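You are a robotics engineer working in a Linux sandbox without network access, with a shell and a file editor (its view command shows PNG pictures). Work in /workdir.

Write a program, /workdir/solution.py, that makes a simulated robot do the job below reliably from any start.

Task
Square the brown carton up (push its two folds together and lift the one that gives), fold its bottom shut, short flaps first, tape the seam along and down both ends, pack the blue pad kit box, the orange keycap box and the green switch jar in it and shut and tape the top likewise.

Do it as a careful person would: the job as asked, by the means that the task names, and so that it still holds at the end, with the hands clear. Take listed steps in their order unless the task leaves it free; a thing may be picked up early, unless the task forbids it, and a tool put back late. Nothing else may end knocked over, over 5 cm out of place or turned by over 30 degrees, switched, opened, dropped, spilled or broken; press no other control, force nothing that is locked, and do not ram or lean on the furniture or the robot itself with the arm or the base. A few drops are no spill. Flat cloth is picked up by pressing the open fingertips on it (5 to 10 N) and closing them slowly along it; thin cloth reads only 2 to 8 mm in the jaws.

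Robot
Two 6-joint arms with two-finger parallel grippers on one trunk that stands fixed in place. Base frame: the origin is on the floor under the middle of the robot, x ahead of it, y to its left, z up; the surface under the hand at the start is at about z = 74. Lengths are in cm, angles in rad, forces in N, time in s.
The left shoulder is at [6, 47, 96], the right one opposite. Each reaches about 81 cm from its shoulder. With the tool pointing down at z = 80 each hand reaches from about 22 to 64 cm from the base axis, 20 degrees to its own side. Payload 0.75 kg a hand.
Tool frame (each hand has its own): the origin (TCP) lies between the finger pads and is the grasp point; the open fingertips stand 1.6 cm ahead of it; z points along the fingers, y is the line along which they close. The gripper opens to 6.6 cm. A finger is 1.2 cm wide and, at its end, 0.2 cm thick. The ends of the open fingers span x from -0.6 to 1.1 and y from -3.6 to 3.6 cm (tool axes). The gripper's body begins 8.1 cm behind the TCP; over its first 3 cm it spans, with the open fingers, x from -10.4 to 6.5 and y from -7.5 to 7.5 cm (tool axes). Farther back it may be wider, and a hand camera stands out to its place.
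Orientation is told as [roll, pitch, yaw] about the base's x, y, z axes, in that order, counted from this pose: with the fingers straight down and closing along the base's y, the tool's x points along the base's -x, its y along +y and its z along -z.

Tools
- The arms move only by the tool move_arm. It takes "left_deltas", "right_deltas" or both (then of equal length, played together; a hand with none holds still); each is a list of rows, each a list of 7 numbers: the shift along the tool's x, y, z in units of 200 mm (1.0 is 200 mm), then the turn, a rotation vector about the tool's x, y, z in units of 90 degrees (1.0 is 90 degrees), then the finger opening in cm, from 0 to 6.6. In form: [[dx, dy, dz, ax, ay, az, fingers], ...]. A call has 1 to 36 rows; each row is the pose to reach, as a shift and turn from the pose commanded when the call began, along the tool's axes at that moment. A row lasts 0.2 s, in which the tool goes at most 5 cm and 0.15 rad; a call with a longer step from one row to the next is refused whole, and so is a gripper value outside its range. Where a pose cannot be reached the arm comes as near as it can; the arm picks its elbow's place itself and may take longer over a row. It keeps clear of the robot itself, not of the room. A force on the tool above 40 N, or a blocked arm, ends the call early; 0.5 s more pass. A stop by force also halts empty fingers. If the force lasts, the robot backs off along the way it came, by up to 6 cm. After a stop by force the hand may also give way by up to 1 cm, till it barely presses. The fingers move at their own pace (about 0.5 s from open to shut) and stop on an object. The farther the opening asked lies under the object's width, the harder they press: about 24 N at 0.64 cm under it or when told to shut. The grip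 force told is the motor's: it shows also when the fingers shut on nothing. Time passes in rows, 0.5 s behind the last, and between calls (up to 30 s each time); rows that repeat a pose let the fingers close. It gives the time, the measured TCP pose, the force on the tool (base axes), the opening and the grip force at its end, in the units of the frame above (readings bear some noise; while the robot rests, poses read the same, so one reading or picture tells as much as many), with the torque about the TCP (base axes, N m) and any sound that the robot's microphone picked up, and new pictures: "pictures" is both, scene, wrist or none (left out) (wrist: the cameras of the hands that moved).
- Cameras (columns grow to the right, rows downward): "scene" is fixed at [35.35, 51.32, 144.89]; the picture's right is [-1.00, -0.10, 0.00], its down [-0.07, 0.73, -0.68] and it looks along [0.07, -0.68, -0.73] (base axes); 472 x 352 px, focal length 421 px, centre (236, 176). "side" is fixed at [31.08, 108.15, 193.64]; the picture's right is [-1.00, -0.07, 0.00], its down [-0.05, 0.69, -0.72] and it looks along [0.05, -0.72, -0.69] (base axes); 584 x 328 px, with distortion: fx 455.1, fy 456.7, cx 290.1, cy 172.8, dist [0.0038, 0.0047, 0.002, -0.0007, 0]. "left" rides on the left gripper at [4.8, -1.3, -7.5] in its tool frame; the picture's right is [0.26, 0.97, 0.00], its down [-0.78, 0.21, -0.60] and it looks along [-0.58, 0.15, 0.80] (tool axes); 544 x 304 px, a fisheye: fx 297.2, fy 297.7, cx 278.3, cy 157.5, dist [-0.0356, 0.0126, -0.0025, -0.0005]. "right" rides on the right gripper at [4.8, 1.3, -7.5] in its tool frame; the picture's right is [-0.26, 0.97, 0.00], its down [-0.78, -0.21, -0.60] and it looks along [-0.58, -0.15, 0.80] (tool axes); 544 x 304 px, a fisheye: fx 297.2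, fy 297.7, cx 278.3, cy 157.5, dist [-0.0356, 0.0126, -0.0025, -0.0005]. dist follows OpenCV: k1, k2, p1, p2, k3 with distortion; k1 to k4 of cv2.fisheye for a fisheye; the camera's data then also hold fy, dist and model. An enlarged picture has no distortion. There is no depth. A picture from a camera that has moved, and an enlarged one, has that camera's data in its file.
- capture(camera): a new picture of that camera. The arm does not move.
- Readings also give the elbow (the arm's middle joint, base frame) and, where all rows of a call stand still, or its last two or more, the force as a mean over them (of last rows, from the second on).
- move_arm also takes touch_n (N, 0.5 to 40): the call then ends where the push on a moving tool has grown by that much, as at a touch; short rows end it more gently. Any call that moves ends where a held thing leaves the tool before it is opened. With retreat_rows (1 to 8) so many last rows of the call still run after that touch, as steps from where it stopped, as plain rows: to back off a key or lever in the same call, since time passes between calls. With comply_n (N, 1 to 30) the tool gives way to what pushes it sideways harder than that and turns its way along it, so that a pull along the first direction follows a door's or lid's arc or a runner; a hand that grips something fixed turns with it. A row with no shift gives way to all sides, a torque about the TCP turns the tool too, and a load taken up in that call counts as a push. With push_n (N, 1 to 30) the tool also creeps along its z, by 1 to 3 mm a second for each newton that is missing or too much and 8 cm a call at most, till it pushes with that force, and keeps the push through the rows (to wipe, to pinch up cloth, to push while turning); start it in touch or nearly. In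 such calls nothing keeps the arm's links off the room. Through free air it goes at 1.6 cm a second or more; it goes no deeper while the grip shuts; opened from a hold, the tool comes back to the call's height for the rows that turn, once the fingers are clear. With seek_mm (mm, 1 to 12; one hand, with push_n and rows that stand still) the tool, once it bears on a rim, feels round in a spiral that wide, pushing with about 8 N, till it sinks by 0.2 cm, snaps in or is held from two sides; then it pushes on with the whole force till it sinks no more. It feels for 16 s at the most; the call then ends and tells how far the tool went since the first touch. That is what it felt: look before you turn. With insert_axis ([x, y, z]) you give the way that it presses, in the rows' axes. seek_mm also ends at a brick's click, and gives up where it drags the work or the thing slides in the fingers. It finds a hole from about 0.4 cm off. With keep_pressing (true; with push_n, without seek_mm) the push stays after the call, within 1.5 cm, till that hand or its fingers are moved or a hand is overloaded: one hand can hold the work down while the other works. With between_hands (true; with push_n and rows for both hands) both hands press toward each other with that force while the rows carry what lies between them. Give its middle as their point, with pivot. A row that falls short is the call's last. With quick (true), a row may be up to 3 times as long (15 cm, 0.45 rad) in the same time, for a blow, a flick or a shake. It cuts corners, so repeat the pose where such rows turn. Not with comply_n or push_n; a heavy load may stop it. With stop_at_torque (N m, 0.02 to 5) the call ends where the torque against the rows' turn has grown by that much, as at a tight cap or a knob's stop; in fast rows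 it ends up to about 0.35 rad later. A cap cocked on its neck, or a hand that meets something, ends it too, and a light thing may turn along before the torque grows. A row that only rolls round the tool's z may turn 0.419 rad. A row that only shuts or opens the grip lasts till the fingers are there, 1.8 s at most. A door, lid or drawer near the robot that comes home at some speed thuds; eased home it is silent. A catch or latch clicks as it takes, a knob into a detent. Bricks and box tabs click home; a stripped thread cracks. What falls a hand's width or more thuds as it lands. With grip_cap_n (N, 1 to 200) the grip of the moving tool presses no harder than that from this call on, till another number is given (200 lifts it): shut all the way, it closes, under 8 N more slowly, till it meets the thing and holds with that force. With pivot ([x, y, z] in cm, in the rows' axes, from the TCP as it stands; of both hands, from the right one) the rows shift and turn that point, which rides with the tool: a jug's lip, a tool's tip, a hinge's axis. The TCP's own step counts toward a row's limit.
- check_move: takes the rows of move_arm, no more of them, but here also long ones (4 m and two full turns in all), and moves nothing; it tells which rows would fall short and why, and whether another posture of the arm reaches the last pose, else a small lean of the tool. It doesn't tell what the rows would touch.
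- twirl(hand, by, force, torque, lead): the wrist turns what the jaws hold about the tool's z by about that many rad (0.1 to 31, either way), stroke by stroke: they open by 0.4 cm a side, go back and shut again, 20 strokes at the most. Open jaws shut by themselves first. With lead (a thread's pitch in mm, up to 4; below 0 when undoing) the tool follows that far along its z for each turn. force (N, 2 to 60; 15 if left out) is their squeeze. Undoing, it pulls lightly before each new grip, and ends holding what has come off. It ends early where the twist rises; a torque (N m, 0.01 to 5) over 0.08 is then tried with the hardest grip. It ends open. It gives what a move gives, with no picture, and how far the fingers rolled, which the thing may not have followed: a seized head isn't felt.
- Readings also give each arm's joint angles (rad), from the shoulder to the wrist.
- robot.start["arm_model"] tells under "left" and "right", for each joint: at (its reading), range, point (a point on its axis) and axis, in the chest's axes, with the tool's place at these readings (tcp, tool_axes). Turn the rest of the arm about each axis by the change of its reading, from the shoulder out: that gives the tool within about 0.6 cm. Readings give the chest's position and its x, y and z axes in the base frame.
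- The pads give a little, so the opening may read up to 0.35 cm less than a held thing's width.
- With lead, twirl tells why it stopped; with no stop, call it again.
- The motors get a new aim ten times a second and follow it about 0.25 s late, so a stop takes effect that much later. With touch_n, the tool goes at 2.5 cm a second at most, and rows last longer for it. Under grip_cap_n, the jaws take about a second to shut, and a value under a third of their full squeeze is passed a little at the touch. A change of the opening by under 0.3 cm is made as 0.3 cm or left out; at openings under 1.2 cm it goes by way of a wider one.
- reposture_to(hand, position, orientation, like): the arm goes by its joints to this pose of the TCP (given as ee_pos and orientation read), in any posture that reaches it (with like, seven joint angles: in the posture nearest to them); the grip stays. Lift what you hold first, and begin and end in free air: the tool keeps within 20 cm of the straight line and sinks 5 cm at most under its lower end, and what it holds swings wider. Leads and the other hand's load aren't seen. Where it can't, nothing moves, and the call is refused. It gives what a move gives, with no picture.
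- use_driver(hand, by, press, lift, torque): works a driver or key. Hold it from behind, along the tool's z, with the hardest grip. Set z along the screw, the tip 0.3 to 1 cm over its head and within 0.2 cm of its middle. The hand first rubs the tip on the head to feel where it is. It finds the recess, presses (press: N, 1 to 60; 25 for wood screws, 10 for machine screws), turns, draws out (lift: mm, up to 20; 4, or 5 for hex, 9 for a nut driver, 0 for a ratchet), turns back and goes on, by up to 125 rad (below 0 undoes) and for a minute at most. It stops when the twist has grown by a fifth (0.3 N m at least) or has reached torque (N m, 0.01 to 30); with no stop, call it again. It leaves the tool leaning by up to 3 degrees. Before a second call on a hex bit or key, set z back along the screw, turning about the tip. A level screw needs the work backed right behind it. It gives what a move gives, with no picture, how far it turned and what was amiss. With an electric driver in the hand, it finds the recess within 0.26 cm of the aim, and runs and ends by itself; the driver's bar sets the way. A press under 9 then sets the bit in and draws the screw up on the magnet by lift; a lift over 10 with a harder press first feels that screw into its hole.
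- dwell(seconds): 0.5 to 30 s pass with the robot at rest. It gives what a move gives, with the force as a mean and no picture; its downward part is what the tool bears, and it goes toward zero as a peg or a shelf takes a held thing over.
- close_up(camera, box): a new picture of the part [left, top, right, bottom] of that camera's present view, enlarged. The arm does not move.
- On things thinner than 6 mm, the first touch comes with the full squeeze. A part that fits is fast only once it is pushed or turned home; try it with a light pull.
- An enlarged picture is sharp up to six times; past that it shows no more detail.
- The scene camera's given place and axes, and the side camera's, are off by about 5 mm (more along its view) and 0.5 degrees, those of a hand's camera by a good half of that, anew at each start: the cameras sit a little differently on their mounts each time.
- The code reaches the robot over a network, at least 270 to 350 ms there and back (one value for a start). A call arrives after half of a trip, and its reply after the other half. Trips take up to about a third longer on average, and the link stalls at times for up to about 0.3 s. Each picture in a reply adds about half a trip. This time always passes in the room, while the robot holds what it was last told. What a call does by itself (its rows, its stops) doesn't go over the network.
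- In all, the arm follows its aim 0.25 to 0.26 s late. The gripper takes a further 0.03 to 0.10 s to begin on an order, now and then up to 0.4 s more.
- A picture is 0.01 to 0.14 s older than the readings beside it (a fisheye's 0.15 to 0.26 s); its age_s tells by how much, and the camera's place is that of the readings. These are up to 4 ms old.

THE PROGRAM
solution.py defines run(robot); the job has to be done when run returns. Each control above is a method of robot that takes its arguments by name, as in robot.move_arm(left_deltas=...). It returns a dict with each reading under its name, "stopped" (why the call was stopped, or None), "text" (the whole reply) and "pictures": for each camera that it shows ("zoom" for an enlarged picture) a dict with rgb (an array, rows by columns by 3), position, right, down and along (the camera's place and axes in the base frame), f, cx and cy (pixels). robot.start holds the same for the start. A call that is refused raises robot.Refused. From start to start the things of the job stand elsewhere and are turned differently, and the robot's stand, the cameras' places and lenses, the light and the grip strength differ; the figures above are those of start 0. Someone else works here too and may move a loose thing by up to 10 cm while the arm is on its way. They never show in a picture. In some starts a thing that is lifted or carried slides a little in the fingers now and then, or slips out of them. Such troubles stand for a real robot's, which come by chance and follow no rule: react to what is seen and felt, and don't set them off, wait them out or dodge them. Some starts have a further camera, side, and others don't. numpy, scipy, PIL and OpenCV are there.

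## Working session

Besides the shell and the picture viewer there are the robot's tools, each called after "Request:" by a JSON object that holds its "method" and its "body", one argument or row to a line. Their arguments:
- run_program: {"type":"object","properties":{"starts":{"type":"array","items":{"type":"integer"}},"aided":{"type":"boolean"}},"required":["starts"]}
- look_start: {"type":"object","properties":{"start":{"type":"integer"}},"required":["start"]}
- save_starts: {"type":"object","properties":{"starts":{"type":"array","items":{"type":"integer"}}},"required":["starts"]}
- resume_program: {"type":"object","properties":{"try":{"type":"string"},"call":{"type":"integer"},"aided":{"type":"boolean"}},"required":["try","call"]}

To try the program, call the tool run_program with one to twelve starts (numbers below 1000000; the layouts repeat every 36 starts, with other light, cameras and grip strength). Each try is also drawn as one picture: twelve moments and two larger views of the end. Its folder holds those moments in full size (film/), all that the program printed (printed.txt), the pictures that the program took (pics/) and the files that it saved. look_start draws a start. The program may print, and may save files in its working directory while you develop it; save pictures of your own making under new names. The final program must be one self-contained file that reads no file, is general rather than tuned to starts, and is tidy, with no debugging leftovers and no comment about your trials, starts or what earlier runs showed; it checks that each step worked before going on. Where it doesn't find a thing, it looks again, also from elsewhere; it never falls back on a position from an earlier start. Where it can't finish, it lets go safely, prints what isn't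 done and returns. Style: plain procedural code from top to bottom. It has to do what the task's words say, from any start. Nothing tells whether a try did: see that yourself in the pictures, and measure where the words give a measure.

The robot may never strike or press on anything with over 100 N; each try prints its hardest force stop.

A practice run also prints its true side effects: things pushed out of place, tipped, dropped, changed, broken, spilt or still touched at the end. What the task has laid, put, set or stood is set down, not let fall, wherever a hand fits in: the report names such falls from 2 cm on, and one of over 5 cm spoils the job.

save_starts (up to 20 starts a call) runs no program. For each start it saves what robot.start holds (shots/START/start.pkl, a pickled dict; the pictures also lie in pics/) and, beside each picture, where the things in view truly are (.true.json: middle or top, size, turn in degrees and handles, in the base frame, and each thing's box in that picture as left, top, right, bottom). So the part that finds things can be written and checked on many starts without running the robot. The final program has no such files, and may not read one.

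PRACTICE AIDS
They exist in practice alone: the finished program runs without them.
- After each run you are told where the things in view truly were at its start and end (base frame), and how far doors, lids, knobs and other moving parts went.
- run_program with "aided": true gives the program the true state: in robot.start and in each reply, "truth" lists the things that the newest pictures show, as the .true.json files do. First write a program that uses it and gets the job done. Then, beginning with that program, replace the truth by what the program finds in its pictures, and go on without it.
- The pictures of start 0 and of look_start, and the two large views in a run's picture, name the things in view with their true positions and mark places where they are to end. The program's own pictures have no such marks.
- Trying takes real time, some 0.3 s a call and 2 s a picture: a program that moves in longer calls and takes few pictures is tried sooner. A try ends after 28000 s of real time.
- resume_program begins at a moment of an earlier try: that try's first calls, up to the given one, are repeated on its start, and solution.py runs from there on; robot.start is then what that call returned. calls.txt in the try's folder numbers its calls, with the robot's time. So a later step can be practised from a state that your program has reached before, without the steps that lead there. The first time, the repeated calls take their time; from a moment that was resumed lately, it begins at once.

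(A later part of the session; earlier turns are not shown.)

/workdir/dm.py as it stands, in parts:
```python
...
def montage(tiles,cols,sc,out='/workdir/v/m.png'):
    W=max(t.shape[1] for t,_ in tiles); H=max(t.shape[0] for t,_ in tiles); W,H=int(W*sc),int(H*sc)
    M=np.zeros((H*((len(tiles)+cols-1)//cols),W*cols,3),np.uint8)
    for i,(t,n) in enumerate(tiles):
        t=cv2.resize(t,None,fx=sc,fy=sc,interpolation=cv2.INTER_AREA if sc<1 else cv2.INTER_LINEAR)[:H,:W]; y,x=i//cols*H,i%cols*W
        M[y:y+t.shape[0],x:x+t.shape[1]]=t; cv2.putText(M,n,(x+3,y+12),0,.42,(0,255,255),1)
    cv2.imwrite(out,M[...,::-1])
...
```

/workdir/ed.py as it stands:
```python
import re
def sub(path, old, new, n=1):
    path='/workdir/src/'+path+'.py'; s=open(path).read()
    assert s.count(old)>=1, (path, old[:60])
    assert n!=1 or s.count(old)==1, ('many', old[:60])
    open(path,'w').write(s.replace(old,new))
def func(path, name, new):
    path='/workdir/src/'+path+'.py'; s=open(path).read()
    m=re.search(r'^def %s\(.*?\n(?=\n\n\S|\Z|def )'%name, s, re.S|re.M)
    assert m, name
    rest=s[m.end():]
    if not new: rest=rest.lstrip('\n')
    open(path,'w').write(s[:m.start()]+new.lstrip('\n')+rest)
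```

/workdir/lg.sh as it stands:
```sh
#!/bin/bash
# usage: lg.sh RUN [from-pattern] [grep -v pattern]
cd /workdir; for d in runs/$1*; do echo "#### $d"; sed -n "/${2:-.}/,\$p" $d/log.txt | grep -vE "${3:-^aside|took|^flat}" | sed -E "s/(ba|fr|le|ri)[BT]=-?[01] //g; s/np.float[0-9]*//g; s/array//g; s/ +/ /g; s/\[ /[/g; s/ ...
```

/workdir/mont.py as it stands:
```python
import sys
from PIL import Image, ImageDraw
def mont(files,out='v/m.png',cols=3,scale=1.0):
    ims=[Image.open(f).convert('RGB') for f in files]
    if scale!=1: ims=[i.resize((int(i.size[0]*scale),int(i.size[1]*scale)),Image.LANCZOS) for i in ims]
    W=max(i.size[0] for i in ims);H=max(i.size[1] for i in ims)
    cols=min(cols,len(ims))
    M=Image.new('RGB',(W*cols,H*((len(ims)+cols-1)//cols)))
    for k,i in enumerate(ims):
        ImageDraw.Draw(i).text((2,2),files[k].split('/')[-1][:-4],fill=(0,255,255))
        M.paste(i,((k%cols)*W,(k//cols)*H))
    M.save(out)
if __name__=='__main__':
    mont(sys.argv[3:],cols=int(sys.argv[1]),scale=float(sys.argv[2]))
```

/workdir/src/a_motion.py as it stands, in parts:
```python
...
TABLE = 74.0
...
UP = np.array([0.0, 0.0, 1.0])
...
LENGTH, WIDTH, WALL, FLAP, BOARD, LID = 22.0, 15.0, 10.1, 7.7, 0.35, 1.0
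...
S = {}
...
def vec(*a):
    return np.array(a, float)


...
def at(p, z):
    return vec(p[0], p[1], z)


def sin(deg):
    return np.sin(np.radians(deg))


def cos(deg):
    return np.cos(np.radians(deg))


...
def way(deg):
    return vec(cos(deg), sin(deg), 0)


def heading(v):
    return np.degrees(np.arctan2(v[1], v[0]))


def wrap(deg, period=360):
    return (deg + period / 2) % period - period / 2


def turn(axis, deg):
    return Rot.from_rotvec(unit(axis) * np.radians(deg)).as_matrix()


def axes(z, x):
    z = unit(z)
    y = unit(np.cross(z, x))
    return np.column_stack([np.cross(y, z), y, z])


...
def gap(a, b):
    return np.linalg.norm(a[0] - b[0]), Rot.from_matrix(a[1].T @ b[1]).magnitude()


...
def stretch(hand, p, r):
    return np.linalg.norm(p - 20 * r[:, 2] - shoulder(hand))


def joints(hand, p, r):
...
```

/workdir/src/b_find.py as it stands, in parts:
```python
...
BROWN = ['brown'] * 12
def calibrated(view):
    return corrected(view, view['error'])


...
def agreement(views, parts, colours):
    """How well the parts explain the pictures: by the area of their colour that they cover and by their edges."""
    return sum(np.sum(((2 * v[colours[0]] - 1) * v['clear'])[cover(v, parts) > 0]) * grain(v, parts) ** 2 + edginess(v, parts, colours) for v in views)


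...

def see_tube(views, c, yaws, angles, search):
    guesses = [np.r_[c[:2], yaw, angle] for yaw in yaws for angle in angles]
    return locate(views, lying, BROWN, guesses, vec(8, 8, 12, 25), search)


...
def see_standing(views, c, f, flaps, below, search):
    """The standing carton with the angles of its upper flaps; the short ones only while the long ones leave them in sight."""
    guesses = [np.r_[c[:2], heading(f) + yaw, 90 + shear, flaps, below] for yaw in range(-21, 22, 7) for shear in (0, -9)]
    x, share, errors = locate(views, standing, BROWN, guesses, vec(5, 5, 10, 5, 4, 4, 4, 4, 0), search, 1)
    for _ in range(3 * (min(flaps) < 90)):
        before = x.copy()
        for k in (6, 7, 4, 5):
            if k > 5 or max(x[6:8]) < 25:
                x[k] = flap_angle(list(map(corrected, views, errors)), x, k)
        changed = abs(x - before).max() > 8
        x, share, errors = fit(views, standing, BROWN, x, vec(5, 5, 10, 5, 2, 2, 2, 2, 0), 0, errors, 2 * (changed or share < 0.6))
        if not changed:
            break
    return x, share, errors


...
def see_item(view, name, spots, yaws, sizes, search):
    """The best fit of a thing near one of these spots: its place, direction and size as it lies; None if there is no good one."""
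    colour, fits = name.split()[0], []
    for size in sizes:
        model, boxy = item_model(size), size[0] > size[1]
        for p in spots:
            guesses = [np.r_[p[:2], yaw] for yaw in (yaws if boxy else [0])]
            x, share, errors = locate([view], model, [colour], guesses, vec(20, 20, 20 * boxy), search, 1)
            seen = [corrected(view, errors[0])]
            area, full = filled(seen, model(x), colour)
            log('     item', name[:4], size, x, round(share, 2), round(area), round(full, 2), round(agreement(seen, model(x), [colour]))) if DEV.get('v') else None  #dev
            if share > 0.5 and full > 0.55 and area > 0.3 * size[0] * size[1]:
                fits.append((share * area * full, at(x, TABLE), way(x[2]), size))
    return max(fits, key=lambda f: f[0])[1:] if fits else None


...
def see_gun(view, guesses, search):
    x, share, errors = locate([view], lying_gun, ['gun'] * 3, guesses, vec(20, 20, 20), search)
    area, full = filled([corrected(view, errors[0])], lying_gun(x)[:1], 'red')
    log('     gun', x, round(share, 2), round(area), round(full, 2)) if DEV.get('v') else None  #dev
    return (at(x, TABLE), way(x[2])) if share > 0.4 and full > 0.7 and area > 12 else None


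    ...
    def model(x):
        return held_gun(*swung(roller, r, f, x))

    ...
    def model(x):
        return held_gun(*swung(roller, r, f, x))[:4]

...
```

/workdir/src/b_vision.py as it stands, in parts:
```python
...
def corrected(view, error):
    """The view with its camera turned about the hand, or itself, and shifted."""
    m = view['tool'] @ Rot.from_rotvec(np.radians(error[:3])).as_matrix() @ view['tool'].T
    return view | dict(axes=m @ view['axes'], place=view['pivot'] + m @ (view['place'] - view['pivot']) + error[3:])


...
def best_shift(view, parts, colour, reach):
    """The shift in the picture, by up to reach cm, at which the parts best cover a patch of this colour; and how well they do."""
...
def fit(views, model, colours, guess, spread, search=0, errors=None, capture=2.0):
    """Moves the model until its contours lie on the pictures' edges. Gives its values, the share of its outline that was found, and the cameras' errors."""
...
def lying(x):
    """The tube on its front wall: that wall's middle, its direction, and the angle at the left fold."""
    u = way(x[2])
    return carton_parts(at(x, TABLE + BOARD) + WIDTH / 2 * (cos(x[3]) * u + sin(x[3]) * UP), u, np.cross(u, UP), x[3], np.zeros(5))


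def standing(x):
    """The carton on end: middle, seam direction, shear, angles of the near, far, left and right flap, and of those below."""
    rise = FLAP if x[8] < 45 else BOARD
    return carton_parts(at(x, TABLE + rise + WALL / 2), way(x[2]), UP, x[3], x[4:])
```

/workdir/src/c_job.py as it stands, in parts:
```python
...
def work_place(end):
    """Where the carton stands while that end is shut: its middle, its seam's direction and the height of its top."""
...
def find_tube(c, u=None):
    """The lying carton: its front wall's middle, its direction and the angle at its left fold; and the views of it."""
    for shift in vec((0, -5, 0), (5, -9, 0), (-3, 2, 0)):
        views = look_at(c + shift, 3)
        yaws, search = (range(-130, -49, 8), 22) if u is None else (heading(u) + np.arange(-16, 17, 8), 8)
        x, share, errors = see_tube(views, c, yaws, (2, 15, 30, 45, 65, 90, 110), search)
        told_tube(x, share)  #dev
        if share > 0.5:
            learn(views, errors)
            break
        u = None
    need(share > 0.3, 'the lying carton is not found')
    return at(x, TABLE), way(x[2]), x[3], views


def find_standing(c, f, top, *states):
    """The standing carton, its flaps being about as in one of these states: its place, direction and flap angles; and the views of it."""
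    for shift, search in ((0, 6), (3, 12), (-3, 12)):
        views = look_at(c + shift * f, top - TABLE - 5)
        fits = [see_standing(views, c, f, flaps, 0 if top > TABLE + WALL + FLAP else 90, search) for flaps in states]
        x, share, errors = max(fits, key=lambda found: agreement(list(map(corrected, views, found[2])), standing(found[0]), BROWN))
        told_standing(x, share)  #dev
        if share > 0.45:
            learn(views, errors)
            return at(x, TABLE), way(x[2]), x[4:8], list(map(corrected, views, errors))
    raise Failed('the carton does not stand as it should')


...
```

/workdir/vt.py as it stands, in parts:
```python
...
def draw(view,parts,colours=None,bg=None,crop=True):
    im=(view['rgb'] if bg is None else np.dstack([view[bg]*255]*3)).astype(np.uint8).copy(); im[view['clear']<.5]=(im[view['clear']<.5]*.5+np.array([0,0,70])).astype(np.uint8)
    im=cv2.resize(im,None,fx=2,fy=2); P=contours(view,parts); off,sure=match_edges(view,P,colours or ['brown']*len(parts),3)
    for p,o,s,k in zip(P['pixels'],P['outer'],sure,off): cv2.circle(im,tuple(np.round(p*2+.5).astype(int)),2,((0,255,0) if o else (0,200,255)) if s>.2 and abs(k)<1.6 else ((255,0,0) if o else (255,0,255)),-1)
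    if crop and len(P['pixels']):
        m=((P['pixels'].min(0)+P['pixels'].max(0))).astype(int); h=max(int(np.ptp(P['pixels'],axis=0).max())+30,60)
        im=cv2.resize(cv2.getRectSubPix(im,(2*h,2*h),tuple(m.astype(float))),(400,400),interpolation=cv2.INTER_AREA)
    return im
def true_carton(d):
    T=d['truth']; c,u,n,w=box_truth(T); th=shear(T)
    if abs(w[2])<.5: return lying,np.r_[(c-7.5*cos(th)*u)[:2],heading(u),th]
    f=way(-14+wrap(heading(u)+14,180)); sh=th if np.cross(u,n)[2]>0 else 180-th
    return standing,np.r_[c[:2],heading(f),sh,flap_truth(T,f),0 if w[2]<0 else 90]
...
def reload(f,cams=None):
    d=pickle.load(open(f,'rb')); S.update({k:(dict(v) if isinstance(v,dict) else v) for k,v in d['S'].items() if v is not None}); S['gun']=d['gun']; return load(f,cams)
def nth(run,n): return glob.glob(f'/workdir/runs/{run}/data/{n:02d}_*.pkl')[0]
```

```bash
cd /workdir && ./lg.sh 066_start111 'flipped' '^flat|^ *\[' | head -70 | cut -c1-170;  ./lg.sh 066_start114 'flipped' '^flat|^ *\[' | head -90 | cut -c1-170
```

```text
#### runs/066_start111
== flipped call 1037 t=1506
 #65 standing [37.5 -4.6 -7.6 91.9 2.8 -0.1 -0.4 1.8] share 0.85
 err [0.2 -0.6 0.4 3.8 1.7 -0.2 0.8 0.6] w [0 0 1]
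ready? [2.5 -2.1 0 ] 6
 #66 standing [35.2 -2.3 -15.7 91.9 2.3 0.3 -0.3 1.2] share 0.87
 err [0.3 -0.7 0.6 3.8 1.2 0.2 0.8 0.5] w [0 0 1]
ready? [0.2 0.2 0 ] -2
spread: t=1580 c=[35 -2 79.2] az=-16 w=[0 0 1] baB=90 baT=-65 frB=90 frT=-71 leB=90 leW=88 riB=90 
== spread call 1106 t=1585
 #67 standing [35.3 -2.5 -15.3 91.7 2.7 0.4 -36.2 -31.7] share 0.85
 err [0.3 -0.8 0.4 3.6 1.6 0.3 1.1 2.1] w [0 0 1]
 left ['blue', 'gree'] {'blue': (([-10 , 27 , 1.9]), -71), 'oran': (([9.6, 25.2, 1.3]), 61), 'gree': (([11.9, 13.8, 2.3]), -13)}
== pack call 1115 t=1591
 #68 blue (([33.1, 26 ]), 4, 5.4) err [0.3 -0.2] 0
 #69 blue (([32.3, 25.4]), 4, 5.4) err [-0.5 -0.8] 0
 #70 blue (([32.4, 25.5]), 4, 5.4) err [-0.4 -0.7] 0
 took blue pad kit box l p=[33.6 25.6 78.2] err=[0 0.1 -0.5] F=[2 -2 -9] o=5.35 g=10.4
 in l p=[40.3 -5.2 81 ] err=[0.1 0 1 ] F=[-8 10 -1] o=5.35 g=10.0
 down l p=[40.6 -5.5 79.3] err=[0 -0.3 1 ] F=[-9 11 0] o=5.35 g=11.5
 #71 standing [36.3 -2.5 -16.8 92 -0.2 -1.3 -35.4 -31.7] share 0.88
 err [0.4 -0.7 0.5 3.9 -1.3 0.2 1.7 1.9] w [0 0 1]
 left ['gree'] {'blue': (([5.8, 0.2, 2.6]), 1), 'oran': (([8 , 25.1, 1.3]), 63), 'gree': (([10.5, 13.8, 2.3]), -11)}
== pack call 1155 t=1644
 #72 green (([50.5, 7.7]), 0, 5.0) err [0.1 0.1] 0
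aside green switch jar [50.5 7.7 74 ] -5.8 ((2.1969), ([49., 16., 74]), ([1., 0., 0]))
 #73 green (([50.3, 7.2]), 0, 5.0) err [-0.1 -0.4] 0
 #74 green (([50.3, 7.1]), 0, 5.0) err [-0.1 -0.5] 0
 took green switch jar l p=[50.9 7.7 78.9] err=[0.5 0.7 -1 ] F=[5 -2 -5] o=4.85 g=10.9
END ["the bottom's seam is not wholly taped", "the bottom's near end is not wholly taped", 'the green switch jar is not found, and the steps after tha
#### runs/066_start114
== flipped call 895 t=1339
 #53 standing [34.6 -2 -14.4 92.6 0.7 0.6 1.3 0.9] share 0.75
 err [0 0.4 0.1 5.1 0.7 0.6 0.3 0 ] w [0 0 1]
ready? [-1.4 0.5 0 ] 1
spread: t=1388 c=[34.7 -2.4 79.2] az=-14 w=[0 0 1] baB=90 baT=-65 frB=90 frT=-72 leB=90 leW=88 riB=90 
== spread call 946 t=1393
 #54 standing [34.9 -2 -14.3 92.5 -0.3 1.1 -38.8 -36.2] share 0.71
 err [0.2 0.3 -0.4 5 -0.3 1.1 1 -1.1] w [0 0 1]
 left ['blue', 'gree'] {'blue': (([-4.4, 33.7, 1.9]), 58), 'oran': (([10.1, 29.1, 1.3]), -31), 'gree': (([19.5, 26.6, 2.2]), 14)}
== pack call 955 t=1400
 #55 blue (([39.1, 32 ]), 135, 5.4) err [0.2 0.2] 1
 #56 blue (([39.3, 32.1]), 136, 5.4) err [0.4 0.3] 2
 #57 blue (([39.5, 32 ]), 136, 5.4) err [0.6 0.2] 2
 took blue pad kit box l p=[40.3 31.1 78.1] err=[-0.1 0 -0.5] F=[1 1 -8] o=5.35 g=9.4
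 in l p=[40 -4.8 81.1] err=[0.2 -0.2 1.1] F=[-8 11 -2] o=5.33 g=10.3
 down l p=[40.3 -5.1 79.5] err=[0.1 -0.5 1.2] F=[-8 11 2] o=5.33 g=9.4
 #58 standing [35 -2.1 -14.4 92.4 -0.1 0.8 -40.3 -36.4] share 0.69
 err [0.4 0.3 0.1 4.9 -0.1 0.8 -0.5 -1.3] w [0 0 1]
 left ['gree'] {'blue': (([6.4, -0.5, 2.6]), 0), 'oran': (([9.9, 29.1, 1.3]), -31), 'gree': (([19.3, 26.7, 2.2]), 14)}
== pack call 998 t=1457
 #59 green (([60 , 19.6]), 0, 5.0) err [-0.3 0.6] 0
 #60 green (([60.4, 19.6]), 0, 5.0) err [0.1 0.6] 0
 #61 green (([60.5, 19.6]), 0, 5.0) err [0.2 0.6] 0
 took green switch jar l p=[60.2 19.7 78.9] err=[-0.3 0.2 -1 ] F=[4 -1 -6] o=4.86 g=10.0
 in l p=[34.5 -3.9 80.3] err=[0 0.3 0.1] F=[1 -3 2] o=4.86 g=10.1
 down l p=[34.5 -4 79 ] err=[0 0.2 0.5] F=[-5 8 8] o=4.86 g=9.9
 #62 standing [35.1 -2.1 -14.2 92.4 0 0.6 -39.4 -36.1] share 0.75
 err [0.3 0.3 -0.3 4.9 0 0.6 0.4 -1 ] w [0 0 1]
 left [] {'blue': (([6.4, -0.5, 2.6]), 0), 'oran': (([9.8, 29.1, 1.3]), -31), 'gree': (([-0.1, -2.1, 2.6]), -62)}
== pack call 1041 t=1515
 #63 standing [35 -2.5 -13 92.4 78.3 78.8 -40.8 -34.3] share 0.74
 err [-0.3 0.3 -0.3 4.8 1 -1.7 -1 0.8] w [0 0 1]
== shorts call 1110 t=1577
 #64 standing [35 -2.5 -12.7 92.5 79.1 79 -38.6 -35.2] share 0.77
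 err [-0.3 0.3 -0.1 4.9 0.3 -2.1 1.1 -0.1] w [0 0 1]
== shorts call 1155 t=1621
 #65 standing [35 -2.4 -13 92.4 79.5 79.2 -39.6 -34.4] share 0.74
 err [-0.3 0.3 -0.3 4.8 -0.1 -1.9 0.1 0.6] w [0 0 1]
== shorts call 1200 t=1666
 #66 standing [36.2 3 -16.5 92.5 81.3 79 -50.9 -43.5] share 0.60
 err [-0.5 -1.2 -0.2 5 1.7 -1.9 -11.4 3.7] w [0 0 1]
== longs call 1291 t=1747
 #67 standing [36.7 6.7 -31 90.2 85 84.9 -39.5 43 ] share 0.74
 err [-0.3 0.1 -0.4 0.8 -0.9 -2.1 0.3 -1.8] w [0 0 1]
== longs call 1387 t=1832
 LIMIT 1397 right [4] [35.1 3.7 89.6] [1.06, 0.47, 1.74, -0.47, 0.05, 2.05] 43.3
 LIMIT 1400 right [4] [35.2 3.7 89 ] [1.06, 0.48, 1.74, -0.51, 0.04, 2.1] 43.4
 #68 standing [34.4 -0.2 -16.2 89.5 86.3 84.8 -35.4 53.2] share 0.83
 err [-0.4 -0.1 0 0.1 -0.4 -2.7 -1.1 1.7] w [0 0 1]
== longs call 1449 t=1892
 #69 standing [34.3 -0.7 -17.6 89.7 86.9 83.8 -45 53.2] share 0.81
 err [-0.3 -0.2 -0.2 0.3 0.1 -3.8 -0.7 0.3] w [0 0 1]
== longs call 1512 t=1952
END ["the bottom's far end is not wholly taped", "the bottom's near end is not wholly taped", 'the long top flaps are not folded, and the steps after 
```

```bash
cd /workdir && grep -n "end = \|end \*" /tmp/src_bak*/c_job.py | head; sed -n '/== shorts call 1200/,/== longs call 1291/p' runs/066_start114/log.txt | sed -E 's/ +/ /g' | cut -c1-190
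```

```text
/tmp/src_bak1/c_job.py:133:    end = {'blue pad kit box': -1, 'orange keycap box': 1}.get(name, 0)
/tmp/src_bak1/c_job.py:137:    foot = at(c, TABLE + 2 * BOARD) + (end * (3.6 + width / 2) * f + width / 2 * sin(17) * UP if end else -2 * l - BOARD * UP)
/tmp/src_bak1/c_job.py:150:    move(left=[shifted('left', 3 * UP - end * f), carry(10), carry(19)], step=2)
/tmp/src_bak2/c_job.py:133:    end = {'blue pad kit box': -1, 'orange keycap box': 1}.get(name, 0)
/tmp/src_bak2/c_job.py:137:    foot = at(c, TABLE + 2 * BOARD) + (end * (3.6 + width / 2) * f + width / 2 * sin(17) * UP if end else -2 * l - BOARD * UP)
/tmp/src_bak2/c_job.py:150:    move(left=[shifted('left', 3 * UP - end * f), carry(10), carry(19)], step=2)
/tmp/src_bak3/c_job.py:164:    end = {'blue pad kit box': -1, 'orange keycap box': 1}.get(name, 0)
/tmp/src_bak3/c_job.py:167:    foot = at(c, TABLE + 2 * BOARD) + (end * (4 + width / 2) * f + width / 2 * sin(17) * UP if end else -2 * l - BOARD * UP)
/tmp/src_bak3/c_job.py:184:        move(left=[shifted('left', 3 * UP - end * f), carry(10), carry(19)], step=2)
/tmp/src_bak4/c_job.py:162:    end = {'blue pad kit box': 1, 'orange keycap box': -1}.get(name, 0)
== shorts call 1200 t=1666
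 [-55, -35] dc=(6.9,2.7) daz=-7 sh=88 | l -40 tip r=2.6 a=-17 s=-7.8 e=(-0.1,0.2,-0.0) o=6.6 | r -60 tip r=7.7 a=-61 s=5.3 e=(-0.1,-0.0,-0.2) o=4.8
 [-65, -22] dc=(7.1,3.0) daz=-7 sh=88 | l -40 tip r=1.9 a=68 s=-7.9 e=(-0.1,0.1,-0.0) o=6.6 | r -51 tip r=7.6 a=-53 s=5.4 e=(-0.1,0.0,-0.2) o=4.8
 [0, -12] dc=(7.4,3.7) daz=-9 sh=88 | l -40 tip r=4.4 a=104 s=-7.6 e=(-0.3,0.5,0.3) o=5.8 | r -51 tip r=7.6 a=-53 s=5.3 e=(-0.2,-0.0,-0.1) o=4.2
 [0, 5] dc=(7.6,4.5) daz=-10 sh=88 | l -40 tip r=5.3 a=103 s=-7.7 e=(-0.6,0.7,0.2) o=5.8 | r -44 tip r=7.6 a=-46 s=5.3 e=(-0.1,-0.1,-0.0) o=4.2
 [0, 15] dc=(7.4,5.5) daz=-9 sh=88 | l -40 tip r=6.3 a=103 s=-7.8 e=(-0.7,0.6,-0.1) o=5.8 | r -45 tip r=7.6 a=-46 s=5.2 e=(-0.1,-0.3,0.1) o=4.2
 [0, 25] dc=(7.6,6.6) daz=-11 sh=88 | l -40 tip r=7.9 a=99 s=-7.7 e=(-0.6,0.5,0.2) o=5.8 | r -50 tip r=7.7 a=-51 s=5.3 e=(-0.1,-0.1,-0.1) o=4.2
 [0, 36] dc=(7.6,7.6) daz=-11 sh=88 | l -40 tip r=8.9 a=98 s=-7.5 e=(-0.5,0.5,0.1) o=5.8 | r -53 tip r=7.7 a=-54 s=5.1 e=(-0.2,-0.0,0.1) o=4.2
 [0, 48] dc=(8.0,8.8) daz=-11 sh=88 | l -40 tip r=9.1 a=98 s=-7.0 e=(-1.7,1.2,0.1) o=5.7 | r -61 tip r=7.7 a=-62 s=5.1 e=(-0.4,-0.3,0.1) o=4.2
 [0, 48] dc=(8.1,8.9) daz=-11 sh=88 | l -40 tip r=9.1 a=98 s=-7.2 e=(-2.6,1.7,0.1) o=5.7 | r -62 tip r=7.7 a=-64 s=5.2 e=(-0.4,-0.6,0.0) o=4.2
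 [0, 48] dc=(8.1,8.9) daz=-11 sh=88 | l -40 tip r=9.1 a=98 s=-7.3 e=(-3.6,2.2,0.1) o=5.6 | r -63 tip r=7.7 a=-64 s=5.2 e=(-0.4,-0.8,-0.0) o=4.2
 [0, 62] dc=(8.2,9.5) daz=-10 sh=88 | l -40 tip r=9.1 a=97 s=-7.1 e=(-4.1,2.4,0.1) o=5.5 | r -83 tip r=7.7 a=-83 s=5.1 e=(-1.2,-1.3,-1.4) o=3.8
 [0, 78] dc=(8.2,9.4) daz=-9 sh=88 | l -40 tip r=9.1 a=97 s=-7.2 e=(-4.0,2.3,0.1) o=5.5 | r -85 tip r=7.3 a=-85 s=5.4 e=(-1.0,-1.6,-1.0) o=2.7
 [0, 94] dc=(5.5,7.0) daz=-6 sh=88 tip=3 | l -40 tip r=9.1 a=98 s=-6.7 e=(-0.7,0.6,0.1) o=5.7 | r -76 tip r=3.7 a=-83 s=5.9 e=(0.0,0.2,-0.2) o=0.0
 [0, 94] dc=(5.6,7.2) daz=-6 sh=88 | l -40 tip r=8.8 a=100 s=-6.4 e=(0.2,-0.0,-0.1) o=5.8 | r -74 tip r=3.3 a=-77 s=5.3 e=(0.5,0.7,0.4) o=0.0
 [0, 94] dc=(5.6,7.2) daz=-6 sh=88 | l -40 tip r=7.9 a=102 s=-5.8 e=(0.3,-0.1,-0.3) o=5.8 | r -82 tip r=3.2 a=-83 s=4.8 e=(0.5,0.7,0.6) o=0.0
 [-15] dc=(5.6,7.2) daz=-6 sh=88 | l -40 tip r=7.6 a=53 s=-5.7 e=(-0.1,0.0,0.0) o=4.2
 [5] dc=(5.6,7.2) daz=-6 sh=88 | l -40 tip r=9.4 a=56 s=-5.6 e=(-0.1,0.0,0.0) o=4.2
 [15] dc=(5.6,7.2) daz=-6 sh=88 | l -40 tip r=10.2 a=60 s=-5.4 e=(-0.0,0.1,0.1) o=4.2
 [25] dc=(5.6,7.2) daz=-6 sh=88 | l -40 tip r=10.7 a=63 s=-5.5 e=(-0.0,-0.0,-0.1) o=4.2
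 [36] dc=(5.6,7.2) daz=-6 sh=88 | l -40 tip r=11.3 a=67 s=-5.2 e=(-0.1,0.1,-0.0) o=4.2
 [48] dc=(5.6,7.2) daz=-6 sh=88 | l -40 tip r=11.8 a=72 s=-5.3 e=(-0.0,-0.1,-0.0) o=4.2
 [62] dc=(5.6,7.2) daz=-6 sh=88 | l -40 tip r=12.1 a=77 s=-5.1 e=(-0.1,0.0,0.0) o=3.6
 [78] dc=(5.6,7.2) daz=-6 sh=88 | l -40 tip r=12.2 a=84 s=-5.1 e=(-0.2,0.1,-0.1) o=2.6
 [93] dc=(5.6,7.2) daz=-6 sh=88 | l -40 tip r=12.5 a=89 s=-4.9 e=(-0.1,0.2,0.1) o=1.6
 [93] dc=(5.6,7.2) daz=-6 sh=88 | l -40 tip r=12.5 a=90 s=-5.0 e=(-0.1,0.3,0.0) o=1.6
 #66 standing [ 36.2 3. -16.5 92.5 81.3 79. -50.9 -43.5] share 0.60
 err [ -0.5 -1.2 -0.2 5. 1.7 -1.9 -11.4 3.7] w [-0. -0. 1.]
== longs call 1291 t=1747
```

```bash
cd /workdir && sed -n '/== longs call 1291/,/== longs call 1449/p' runs/066_start114/log.txt | grep 'tip r' | sed -E 's/ +/ /g' | cut -c1-190 | awk 'NR%3==1'
```

```text
 [-55, -35] dc=(5.6,2.1) daz=-2 sh=88 | l -40 tip r=3.4 a=-36 s=-5.8 e=(-0.0,0.1,0.2) o=6.6 | r -46 tip r=6.7 a=-53 s=5.1 e=(0.0,0.0,0.1) o=4.8
 [0, -12] dc=(6.2,1.0) daz=-1 sh=88 | l -40 tip r=0.2 a=-144 s=-5.6 e=(-1.6,1.3,1.2) o=5.9 | r -22 tip r=5.3 a=-28 s=5.9 e=(-0.1,-0.2,0.1) o=4.2
 [0, 15] dc=(5.6,0.2) daz=0 sh=89 | l -40 tip r=0.3 a=-142 s=-5.5 e=(-1.4,1.9,1.2) o=5.9 | r 11 tip r=5.0 a=7 s=6.2 e=(-0.4,0.4,-0.1) o=4.3
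 [0, 36] dc=(5.7,0.6) daz=0 sh=89 | l -42 tip r=0.3 a=-146 s=-5.6 e=(-2.5,2.1,1.1) o=6.0 | r 27 tip r=4.1 a=22 s=4.0 e=(-1.0,-2.4,-0.2) o=4.3
 [0, 48] dc=(5.1,-0.6) daz=-3 sh=89 | l -42 tip r=0.3 a=-163 s=-5.6 e=(-0.8,1.3,1.2) o=5.8 | r 49 tip r=5.7 a=47 s=5.8 e=(0.1,0.7,0.3) o=4.2
 [0, 78] dc=(5.1,-0.6) daz=-3 sh=89 | l -43 tip r=0.2 a=-164 s=-5.6 e=(0.5,0.8,1.2) o=5.7 | r 74 tip r=6.0 a=73 s=4.6 e=(0.4,0.3,0.9) o=2.6
 [5] dc=(4.6,1.6) daz=-4 sh=89 | l -40 tip r=5.5 a=21 s=-5.0 e=(-0.1,-0.0,-0.1) o=4.2
 [36] dc=(4.6,1.6) daz=-4 sh=89 | l -40 tip r=6.4 a=48 s=-4.9 e=(-0.0,-0.1,-0.1) o=4.2
 [78] dc=(4.6,1.6) daz=-4 sh=89 | l -60 tip r=6.8 a=76 s=-4.5 e=(-0.0,0.1,0.3) o=2.6
 [36] dc=(1.6,-2.4) daz=5 sh=89 | r 52 tip r=6.9 a=51 s=1.6 e=(0.1,-0.2,-0.0) o=4.2
 [78] dc=(1.6,-2.4) daz=5 sh=89 | r 72 tip r=8.2 a=75 s=1.7 e=(0.6,-0.1,1.0) o=2.6
 [-22] dc=(1.6,-4.5) daz=9 sh=89 | l -44 tip r=7.6 a=-60 s=0.2 e=(0.3,-0.3,-0.9) o=4.8
 [25] dc=(1.6,-4.6) daz=9 sh=89 | l -31 tip r=5.5 a=-35 s=0.2 e=(0.0,-0.1,-0.4) o=4.2
 [62] dc=(1.9,-5.8) daz=13 sh=89 | l -34 tip r=3.0 a=-36 s=-0.1 e=(0.1,-0.4,-0.3) o=3.6
 [93] dc=(1.9,-6.2) daz=13 sh=89 | l -37 tip r=1.3 a=-97 s=0.1 e=(0.3,-0.3,-0.5) o=1.6
```

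```bash
cd /workdir && ./lg.sh 066_start112 . '^took|^flat|^ *\[' | head -60 | cut -c1-150;  ./lg.sh 066_start113 '136' '^flat|^ *\[' | head -30 | cut -c1-170; sed -n '200,215p' runs/066_start113/calls.txt | cut -c1-200
```

```text
#### runs/066_start112
 #1 tube [46.3 -21.5 -126.6 38.9] share 0.18
 err [-2.3 1.8 -8.5 36.9] w [0.9 -0.5 0 ]
 #2 tube [48.5 -23.1 -119.3 4.9] share 0.49
 err [-0.1 0.2 -1.2 2.9] w [0.9 -0.5 0 ]
 #3 tube [48.3 -23.8 -118.8 3.7] share 0.92
 err [-0.3 -0.5 -0.7 1.7] w [0.9 -0.5 0 ]
 #5 blue (([36.3, 5.3]), 96, 5.4) err [0.3 0.6] 0
 #5 orang (([65.9, -67 ]), 23, 4.8) err [19.5 -74.5] -57
 #5 green (([56.8, 5.5]), 0, 5.0) err [-0.7 1 ] 0
 #5 gun (([57.9, -62.3]), -5) None
edge 28.5 28
aside blue pad kit box [36.3 5.3 74 ] -16.3 ((2.0), ([38., 25., 74]), ([1., 0., 0]))
 #6 blue (([36.3, 4.8]), 94, 5.4) err [0.3 0.1] -2
 #7 blue (([36.3, 4.6]), 94, 5.4) err [0.3 -0.1] -2
 took blue pad kit box l p=[35.9 4.9 77.1] err=[-0.4 0.7 -1.5] F=[0 0 -8] o=5.44 g=11.2
 #8 blue (([38.8, 25.9]), 1, 5.4) err [0.2 0.5] -1
aside orange keycap box [65.9 -67 74 ] -99 ((5.0), ([53., 24., 74]), ([0., 1., 0]))
 #11 orang (([45.9, 8.4]), 79, 4.8) err [-0.5 0.9] -1
aside green switch jar [56.8 5.5 74 ] -99 ((4.0), ([52., 21., 74]), ([1., 0., 0]))
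 #12 green (([56.7, 4 ]), 0, 5.0) err [-0.8 -0.5] 0
 #13 green (([57 , 4.1]), 0, 5.0) err [-0.5 -0.4] 0
 took green switch jar l p=[57 4 78.9] err=[0 -0.1 -0.9] F=[9 -8 -6] o=4.85 g=12.5
 #14 green (([51.9, 22.3]), 0, 5.0) err [-0.5 0.6] 0
aside orange keycap box [45.9 8.4 74 ] -10.9 ((9.787599), ([53., 31., 74]), ([1., 0., 0]))
 #15 orang (([46.8, 7.9]), 78, 4.8) err [0.4 0.4] -2
 #16 orang (([46.8, 7.5]), 78, 4.8) err [0.4 0 ] -2
 took orange keycap box l p=[46.5 7.6 76.6] err=[-0.2 0.5 -1.2] F=[0 0 -6] o=4.77 g=11.0
 #17 orang (([52.7, 30.6]), -3, 4.8) err [-0.7 0.9] 0
== cleared call 155 t=197
 #18 tube [48.6 -24.2 -119.4 3.2] share 0.92
 err [0 -0.9 -1.3 1.2] w [0.9 -0.5 0 ]
== tube call 164 t=206
 LIMIT 164 left ['far'] [38.7 -8.5 95.7] [1.03, 0.87, 0.59, 0.05, 1.28, 0.98] 59.4
 LIMIT 164 left [1, 'far'] [42.6 -10.4 84.9] [1.0, 1.19, 0.33, 0.01, 1.2, 1.48] 60.4
 LIMIT 165 left [1, 'far'] [43.1 -10.5 83 ] [1.0, 1.28, 0.21, 0.0, 1.23, 1.56] 60.6
 LIMIT 166 left [1, 'far'] [43.1 -10.5 83 ] [1.0, 1.28, 0.21, 0.0, 1.23, 1.56] 60.6
 LIMIT 167 left [1, 'far'] [43.1 -10.5 83 ] [1.0, 1.28, 0.21, 0.0, 1.23, 1.56] 60.6
 LIMIT 168 left [1, 'far'] [43.4 -10.9 82.3] [1.0, 1.29, 0.21, 0.0, 1.22, 1.56] 61.0
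 TEXT 169 left hand out of reach, approached as far as the arm can: row 1 (row 1: joint 2 at its end (1 is at the shoulder); short by 0.9 cm and 0.0 r
 LIMIT 169 left [1, 'far'] [42.4 -9.2 79 ] [1.0, 1.23, 0.43, -0.0, 1.14, 1.56] 60.2
 LIMIT 170 left [1, 'far'] [42.4 -9.2 78.5] [1.0, 1.24, 0.43, -0.0, 1.13, 1.56] 60.2
 LIMIT 171 left [1, 'far'] [42.4 -9.2 78.2] [1.0, 1.24, 0.43, -0.0, 1.12, 1.56] 60.2
 LIMIT 172 left [1, 'far'] [42.4 -9.2 78 ] [1.0, 1.24, 0.43, -0.0, 1.12, 1.56] 60.2
 LIMIT 173 left [1, 'far'] [42.4 -9.2 77.7] [1.0, 1.25, 0.43, -0.0, 1.11, 1.56] 60.2
 LIMIT 174 left [1, 'far'] [42.4 -9.2 77.5] [1.0, 1.25, 0.43, -0.0, 1.11, 1.56] 60.2
 LIMIT 175 left [1, 'far'] [42.4 -9.2 77.2] [1.0, 1.26, 0.43, -0.0, 1.11, 1.56] 60.2
 LIMIT 176 left [1, 'far'] [42.4 -9.2 77 ] [1.0, 1.26, 0.43, -0.0, 1.1, 1.56] 60.2
 press l p=[42.4 -9 77.2] err=[0 0.2 0.2] F=[-5 8 2] o=0.0 g=19.7
 press r p=[34 -39.7 78.7] err=[-0.5 -0.1 -0.5] F=[1 1 3] o=0.0 g=19.4
 LIMIT 183 left [1, 'far'] [42 -9.5 77 ] [1.0, 1.22, 0.52, -0.0, 1.03, 1.57] 59.8
 #19 tube [44.6 -20 -113.3 15.1] share 0.18
 err [-4 3.4 4.8 13.1] w [0.9 -0.5 0 ]
 #20 tube [49.4 -23.1 -119.9 11.7] share 0.28
 err [0.8 0.3 -1.8 9.7] w [0.9 -0.5 0 ]
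 #21 tube [48.1 -24 -118.9 3.6] share 0.90
 err [-0.5 -0.6 -0.8 1.6] w [0.9 -0.5 0 ]
== tube call 210 t=268
 LIMIT 210 left ['far'] [36.4 -8.6 94.5] [1.06, 0.88, 0.6, 0.03, 1.32, 1.18] 59.3
 LIMIT 210 left [1, 'far'] [42.1 -10.6 84.6] [1.01, 1.19, 0.34, 0.01, 1.2, 1.52] 60.4
#### runs/066_start113
 136 r p=[37 -10.5 86.1] err=[0.4 0.1 1 ] F=[-6 -7 12] o=4.37 g=0.1
136: t=312 c=[40.2 -3 79.7] az=-91 w=[1 0 -0] leW=135 
 #16 tube [39.7 -8.8 -91 91.9] share 0.84
 err [-0.1 -0.1 0.1 0.6] w [1 0 -0]
== tube call 231 t=333
 LIMIT 234 right ['body'] [32.6 -8.1 89 ] [1.39, 0.61, 1.9, -1.57, 1.31, 0.92] 39.9
 pinch r p=[35.5 -8.1 89.3] err=[0 0.1 -0.3] F=[-1 -3 1] o=0.27 g=32.0
 STOPPED 238 stopped in row 2 (right hand): the arm was blocked; the commanded pose is now the measured one
 STOPPED 239 stopped in row 11 (right hand): the arm was blocked; the commanded pose is now the measured one
== standing call 241 t=368
 #17 standing [32.7 -13.3 5.8 80.9 3.3 -3.2 6.1 -2.4] share 0.13
 err [0.2 0.9 -29.8 -4.5 3.3 -3.6 5.4 -3.6] w [0 0 -1]
 #18 standing [33 -15.1 0.4 77.3 4.4 -0.5 3.2 -9.2] share 0.17
 err [0.6 -0.9 -35.2 -8.1 4.4 -0.9 2.5 -10.4] w [0 0 -1]
 #19 standing [33.2 -16.5 7.7 89.6 6.1 -6.3 6.7 -5.5] share 0.23
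 err [0.7 -2.3 -27.9 4.2 6.1 -6.7 6 -6.7] w [0 0 -1]
END ['the carton does not stand as it should, and the steps after that are not done']
200 282.6 s move_arm
201 283.6 s move_arm
202 284.7 s move_arm
203 285.8 s move_arm
204 286.8 s move_arm
205 287.8 s move_arm
206 288.9 s move_arm
207 290.8 s move_arm
208 297.5 s move_arm
209 297.9 s capture
210 298.5 s capture
211 299.7 s move_arm
212 300.8 s move_arm
213 301.8 s move_arm
214 302.9 s move_arm
215 304.2 s move_arm
```

```bash
cd /workdir && sed -n '231,242p' runs/066_start113/calls.txt | cut -c1-250; ls runs/066_start113/film; python3 mont.py 3 1.0 runs/066_start113/film/{08,09,10}*
```

```text
231 335.1 s capture
232 340.1 s move_arm
233 341.2 s reposture_to
234 343.3 s move_arm
235 350.8 s move_arm
236 352.5 s move_arm
237 360.7 s move_arm
238 362.0 s move_arm
239 364.9 s move_arm
240 366.4 s move_arm
241 368.4 s move_arm
242 371.8 s move_arm
00_0s.png
01_27s.png
02_53s.png
03_93s.png
04_125s.png
05_167s.png
06_212s.png
07_271s.png
08_330s.png
09_375s.png
10_385s.png
11_400s.png
```

View /workdir/v/m.png

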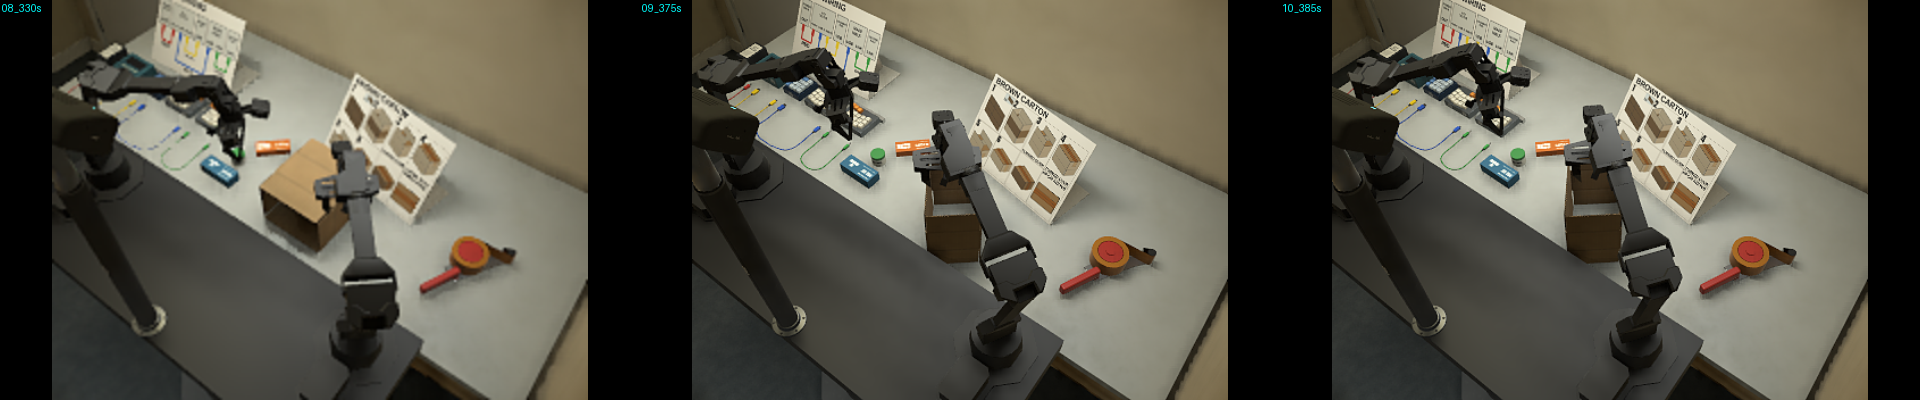

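```bash
cd /workdir && export OMP_NUM_THREADS=1 OPENBLAS_NUM_THREADS=1; cat > t21.py <<'E'
from vt import *
def go(c,u,angle,edge_):
    S['edge']=edge_
    w = np.cross(UP, u); r = axes(w, u)
    middle = c + 7.5 * cos(angle) * u + (BOARD + 7.5 * sin(angle)) * UP
    edge = c + 15 * cos(angle) * u + (BOARD * 1.5 + 15 * sin(angle)) * UP - (WALL / 2 + FLAP) * w
    place, f, _ = work_place('bottom')
    via, yaw = vec(34, -10, TABLE), wrap(heading(-f) - heading(u))
    def carry(p, height, pitch, spin=0.0):
        m = turn(UP, spin) @ turn(-u, pitch)
        return at(p, TABLE + height) + m @ (edge + 8.6 * w - middle), m @ r
    path = [carry(middle + t * (via - middle), h, a) for t, h, a in ((0, 9.9, 0), (0.4, 13.9, 15), (0.8, 15.9, 35), (1, 16.4, 55), (1, 16.2, 75), (1, 15.4, 90))]+ [carry(via + t * (place - via), 15.4, 90, t * yaw) for t in (0.33, 0.66, 1)]
    last=(edge+8.6*w,r); n=0
    for p in path:
        g=gap(last,p); n+=int(np.ceil(max(g[0]/2,g[1]/.11))); last=p
        print(n,p[0],np.round(joints('right',*p),2).tolist(),round(stretch('right',*p),1))
    print(yaw)
go(vec(39.7,-8.8,74),way(-91),91.9,28); go(vec(39.2,-10.2,74),way(-90.5),85.6,21.5)
E
python3 t21.py; grep -E "^edge|gun \(" runs/066_start113/log.txt
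```

```text
2 [35.6 -8.2 91.6] [1.33, 0.66, 1.87, -1.75, 1.44, 0.97] 40.5
5 [35.4 -8.8 96.4] [1.31, 0.4, 1.89, -1.52, 1.22, 0.68] 40.2
9 [36.1 -9.5 98.6] [1.22, 0.26, 1.78, -1.1, 1.05, 0.23] 42.6
13 [37.9 -9.8 98.2] [1.07, 0.28, 1.59, -0.62, 1.06, -0.23] 46.5
17 [40.3 -9.9 96.2] [0.91, 0.42, 1.33, -0.22, 1.24, -0.59] 51.2
20 [41.7 -9.9 93.5] [0.81, 0.59, 1.11, -0.0, 1.44, -0.75] 54.4
26 [ 40.9 -12.8  93.6] [0.77, 0.49, 1.28, 0.0, 1.37, -0.18] 51.9
32 [ 37.9 -14.3  93.5] [0.8, 0.38, 1.46, -0.0, 1.3, 0.44] 48.9
38 [ 33.8 -13.2  93.5] [0.88, 0.32, 1.56, 0.0, 1.26, 1.14] 47.1
-103.85000000000002
2 [ 35.  -11.3  91.6] [1.32, 0.6, 2.01, -1.78, 1.45, 1.05] 37.2
5 [ 35.1 -11.   96.4] [1.31, 0.34, 1.99, -1.55, 1.21, 0.72] 37.8
9 [ 36.  -10.7  98.5] [1.21, 0.22, 1.84, -1.12, 1.03, 0.24] 41.3
13 [ 37.9 -10.6  98.2] [1.06, 0.25, 1.63, -0.62, 1.04, -0.24] 45.8
17 [ 40.3 -10.6  96.2] [0.9, 0.4, 1.36, -0.22, 1.22, -0.61] 50.6
20 [ 41.6 -10.6  93.5] [0.8, 0.57, 1.15, -0.0, 1.42, -0.77] 53.9
26 [ 40.3 -13.5  93.5] [0.77, 0.46, 1.33, -0.0, 1.35, -0.19] 51.1
32 [ 36.9 -14.7  93.5] [0.81, 0.35, 1.51, -0.0, 1.28, 0.44] 48.0
38 [ 32.6 -13.3  93.5] [0.9, 0.3, 1.59, -0.0, 1.25, 1.15] 46.4
-103.5
  #3 gun (array([ 47.6, -55.2]), -24) None
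edge 17.0 18
```

```bash
cd /workdir && export OMP_NUM_THREADS=1 OPENBLAS_NUM_THREADS=1; python3 - <<'E'
from ed import *
func('b_find','locate','''
def best_fit(views, model, colours, fits):
    return max(fits, key=lambda found: agreement(list(map(corrected, views, found[2])), model(found[0]), colours))


def locate(views, model, colours, guesses, spread, search, tries=1):
    """Fits the model from the most promising guesses; gives the best fit."""
    def promise(x):
        parts = model(x)
        return sum(best_shift(calibrated(v), parts, colours[0], search)[1] for v in views)

    return best_fit(views, model, colours, [fit(views, model, colours, x, spread, search) for x in sorted(guesses, key=promise, reverse=True)[:tries]])
''')
func('b_find','see_tube','''
def see_tube(views, c, yaws, search):
    fits = [locate(views, lying, BROWN, [np.r_[c[:2], yaw, angle] for yaw in yaws], vec(8, 8, 12, 25), search) for angle in (2, 15, 30, 45, 65, 90, 110)]
    return best_fit(views, lying, BROWN, fits)
''')
sub('b_find',"vec(5, 5, 10, 5, 4, 4, 4, 4, 0), search, 1)","vec(5, 5, 10, 5, 4, 4, 4, 4, 0), search)")
sub('b_find',"vec(20, 20, 20 * boxy), search, 1)","vec(20, 20, 20 * boxy), search)")
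sub('b_find',"guesses, vec(20, 20, 20), search)","guesses, vec(20, 20, 20), search, 2)")
sub('c_job',"see_tube(views, c, yaws, (2, 15, 30, 45, 65, 90, 110), search)","see_tube(views, c, yaws, search)")
sub('c_job',"""max(fits, key=lambda found: agreement(list(map(corrected, views, found[2])), standing(found[0]), BROWN))""","best_fit(views, standing, BROWN, fits)")
E
cat > t22.py <<'E'
from vt import *
T=[]
for spec in sys.argv[1:]:
    run,n=spec.split(':'); d=reload(nth(run,int(n))); A=d['args']; V=d['views']; u=A.get('u')
    yaws, search = (range(-130, -49, 8), 22) if u is None else (heading(u) + np.arange(-16, 17, 8), 8)
    t=time.time(); x,sh,E=see_tube(V,A['c'],yaws,search)
    print(d['tag'],A['c'],search,x,round(sh,2),true_carton(d)[1] if d['truth'] else '','%.1fs'%(time.time()-t))
    T+=[(cv2.resize(draw(corrected(v,e),lying(x),crop=False),None,fx=.3,fy=.3,interpolation=cv2.INTER_AREA),d['tag']) for v,e in zip(V,E)]
montage(T,3,1)
E
python3 t22.py 066_start112:{1,2,19,20}
```

```text
112 01_find_tube [41. -9. 74.] 22 [  46.4  -21.9 -124.5   39.6] 0.21 [  48.6  -23.3 -118.1    2. ] 4.8s
112 02_find_tube [41. -9. 74.] 22 [  48.4  -23.4 -119.4    5.2] 0.58 [  48.6  -23.3 -118.1    2. ] 5.0s
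112 19_find_tube [39. -9. 74.] 8 [  45.6  -19.6 -114.4   18. ] 0.17 [  48.6  -23.4 -118.1    2. ] 4.4s
112 20_find_tube [39. -9. 74.] 22 [  48.3  -22.8 -120.    10.2] 0.26 [  48.6  -23.4 -118.1    2. ] 4.5s
```

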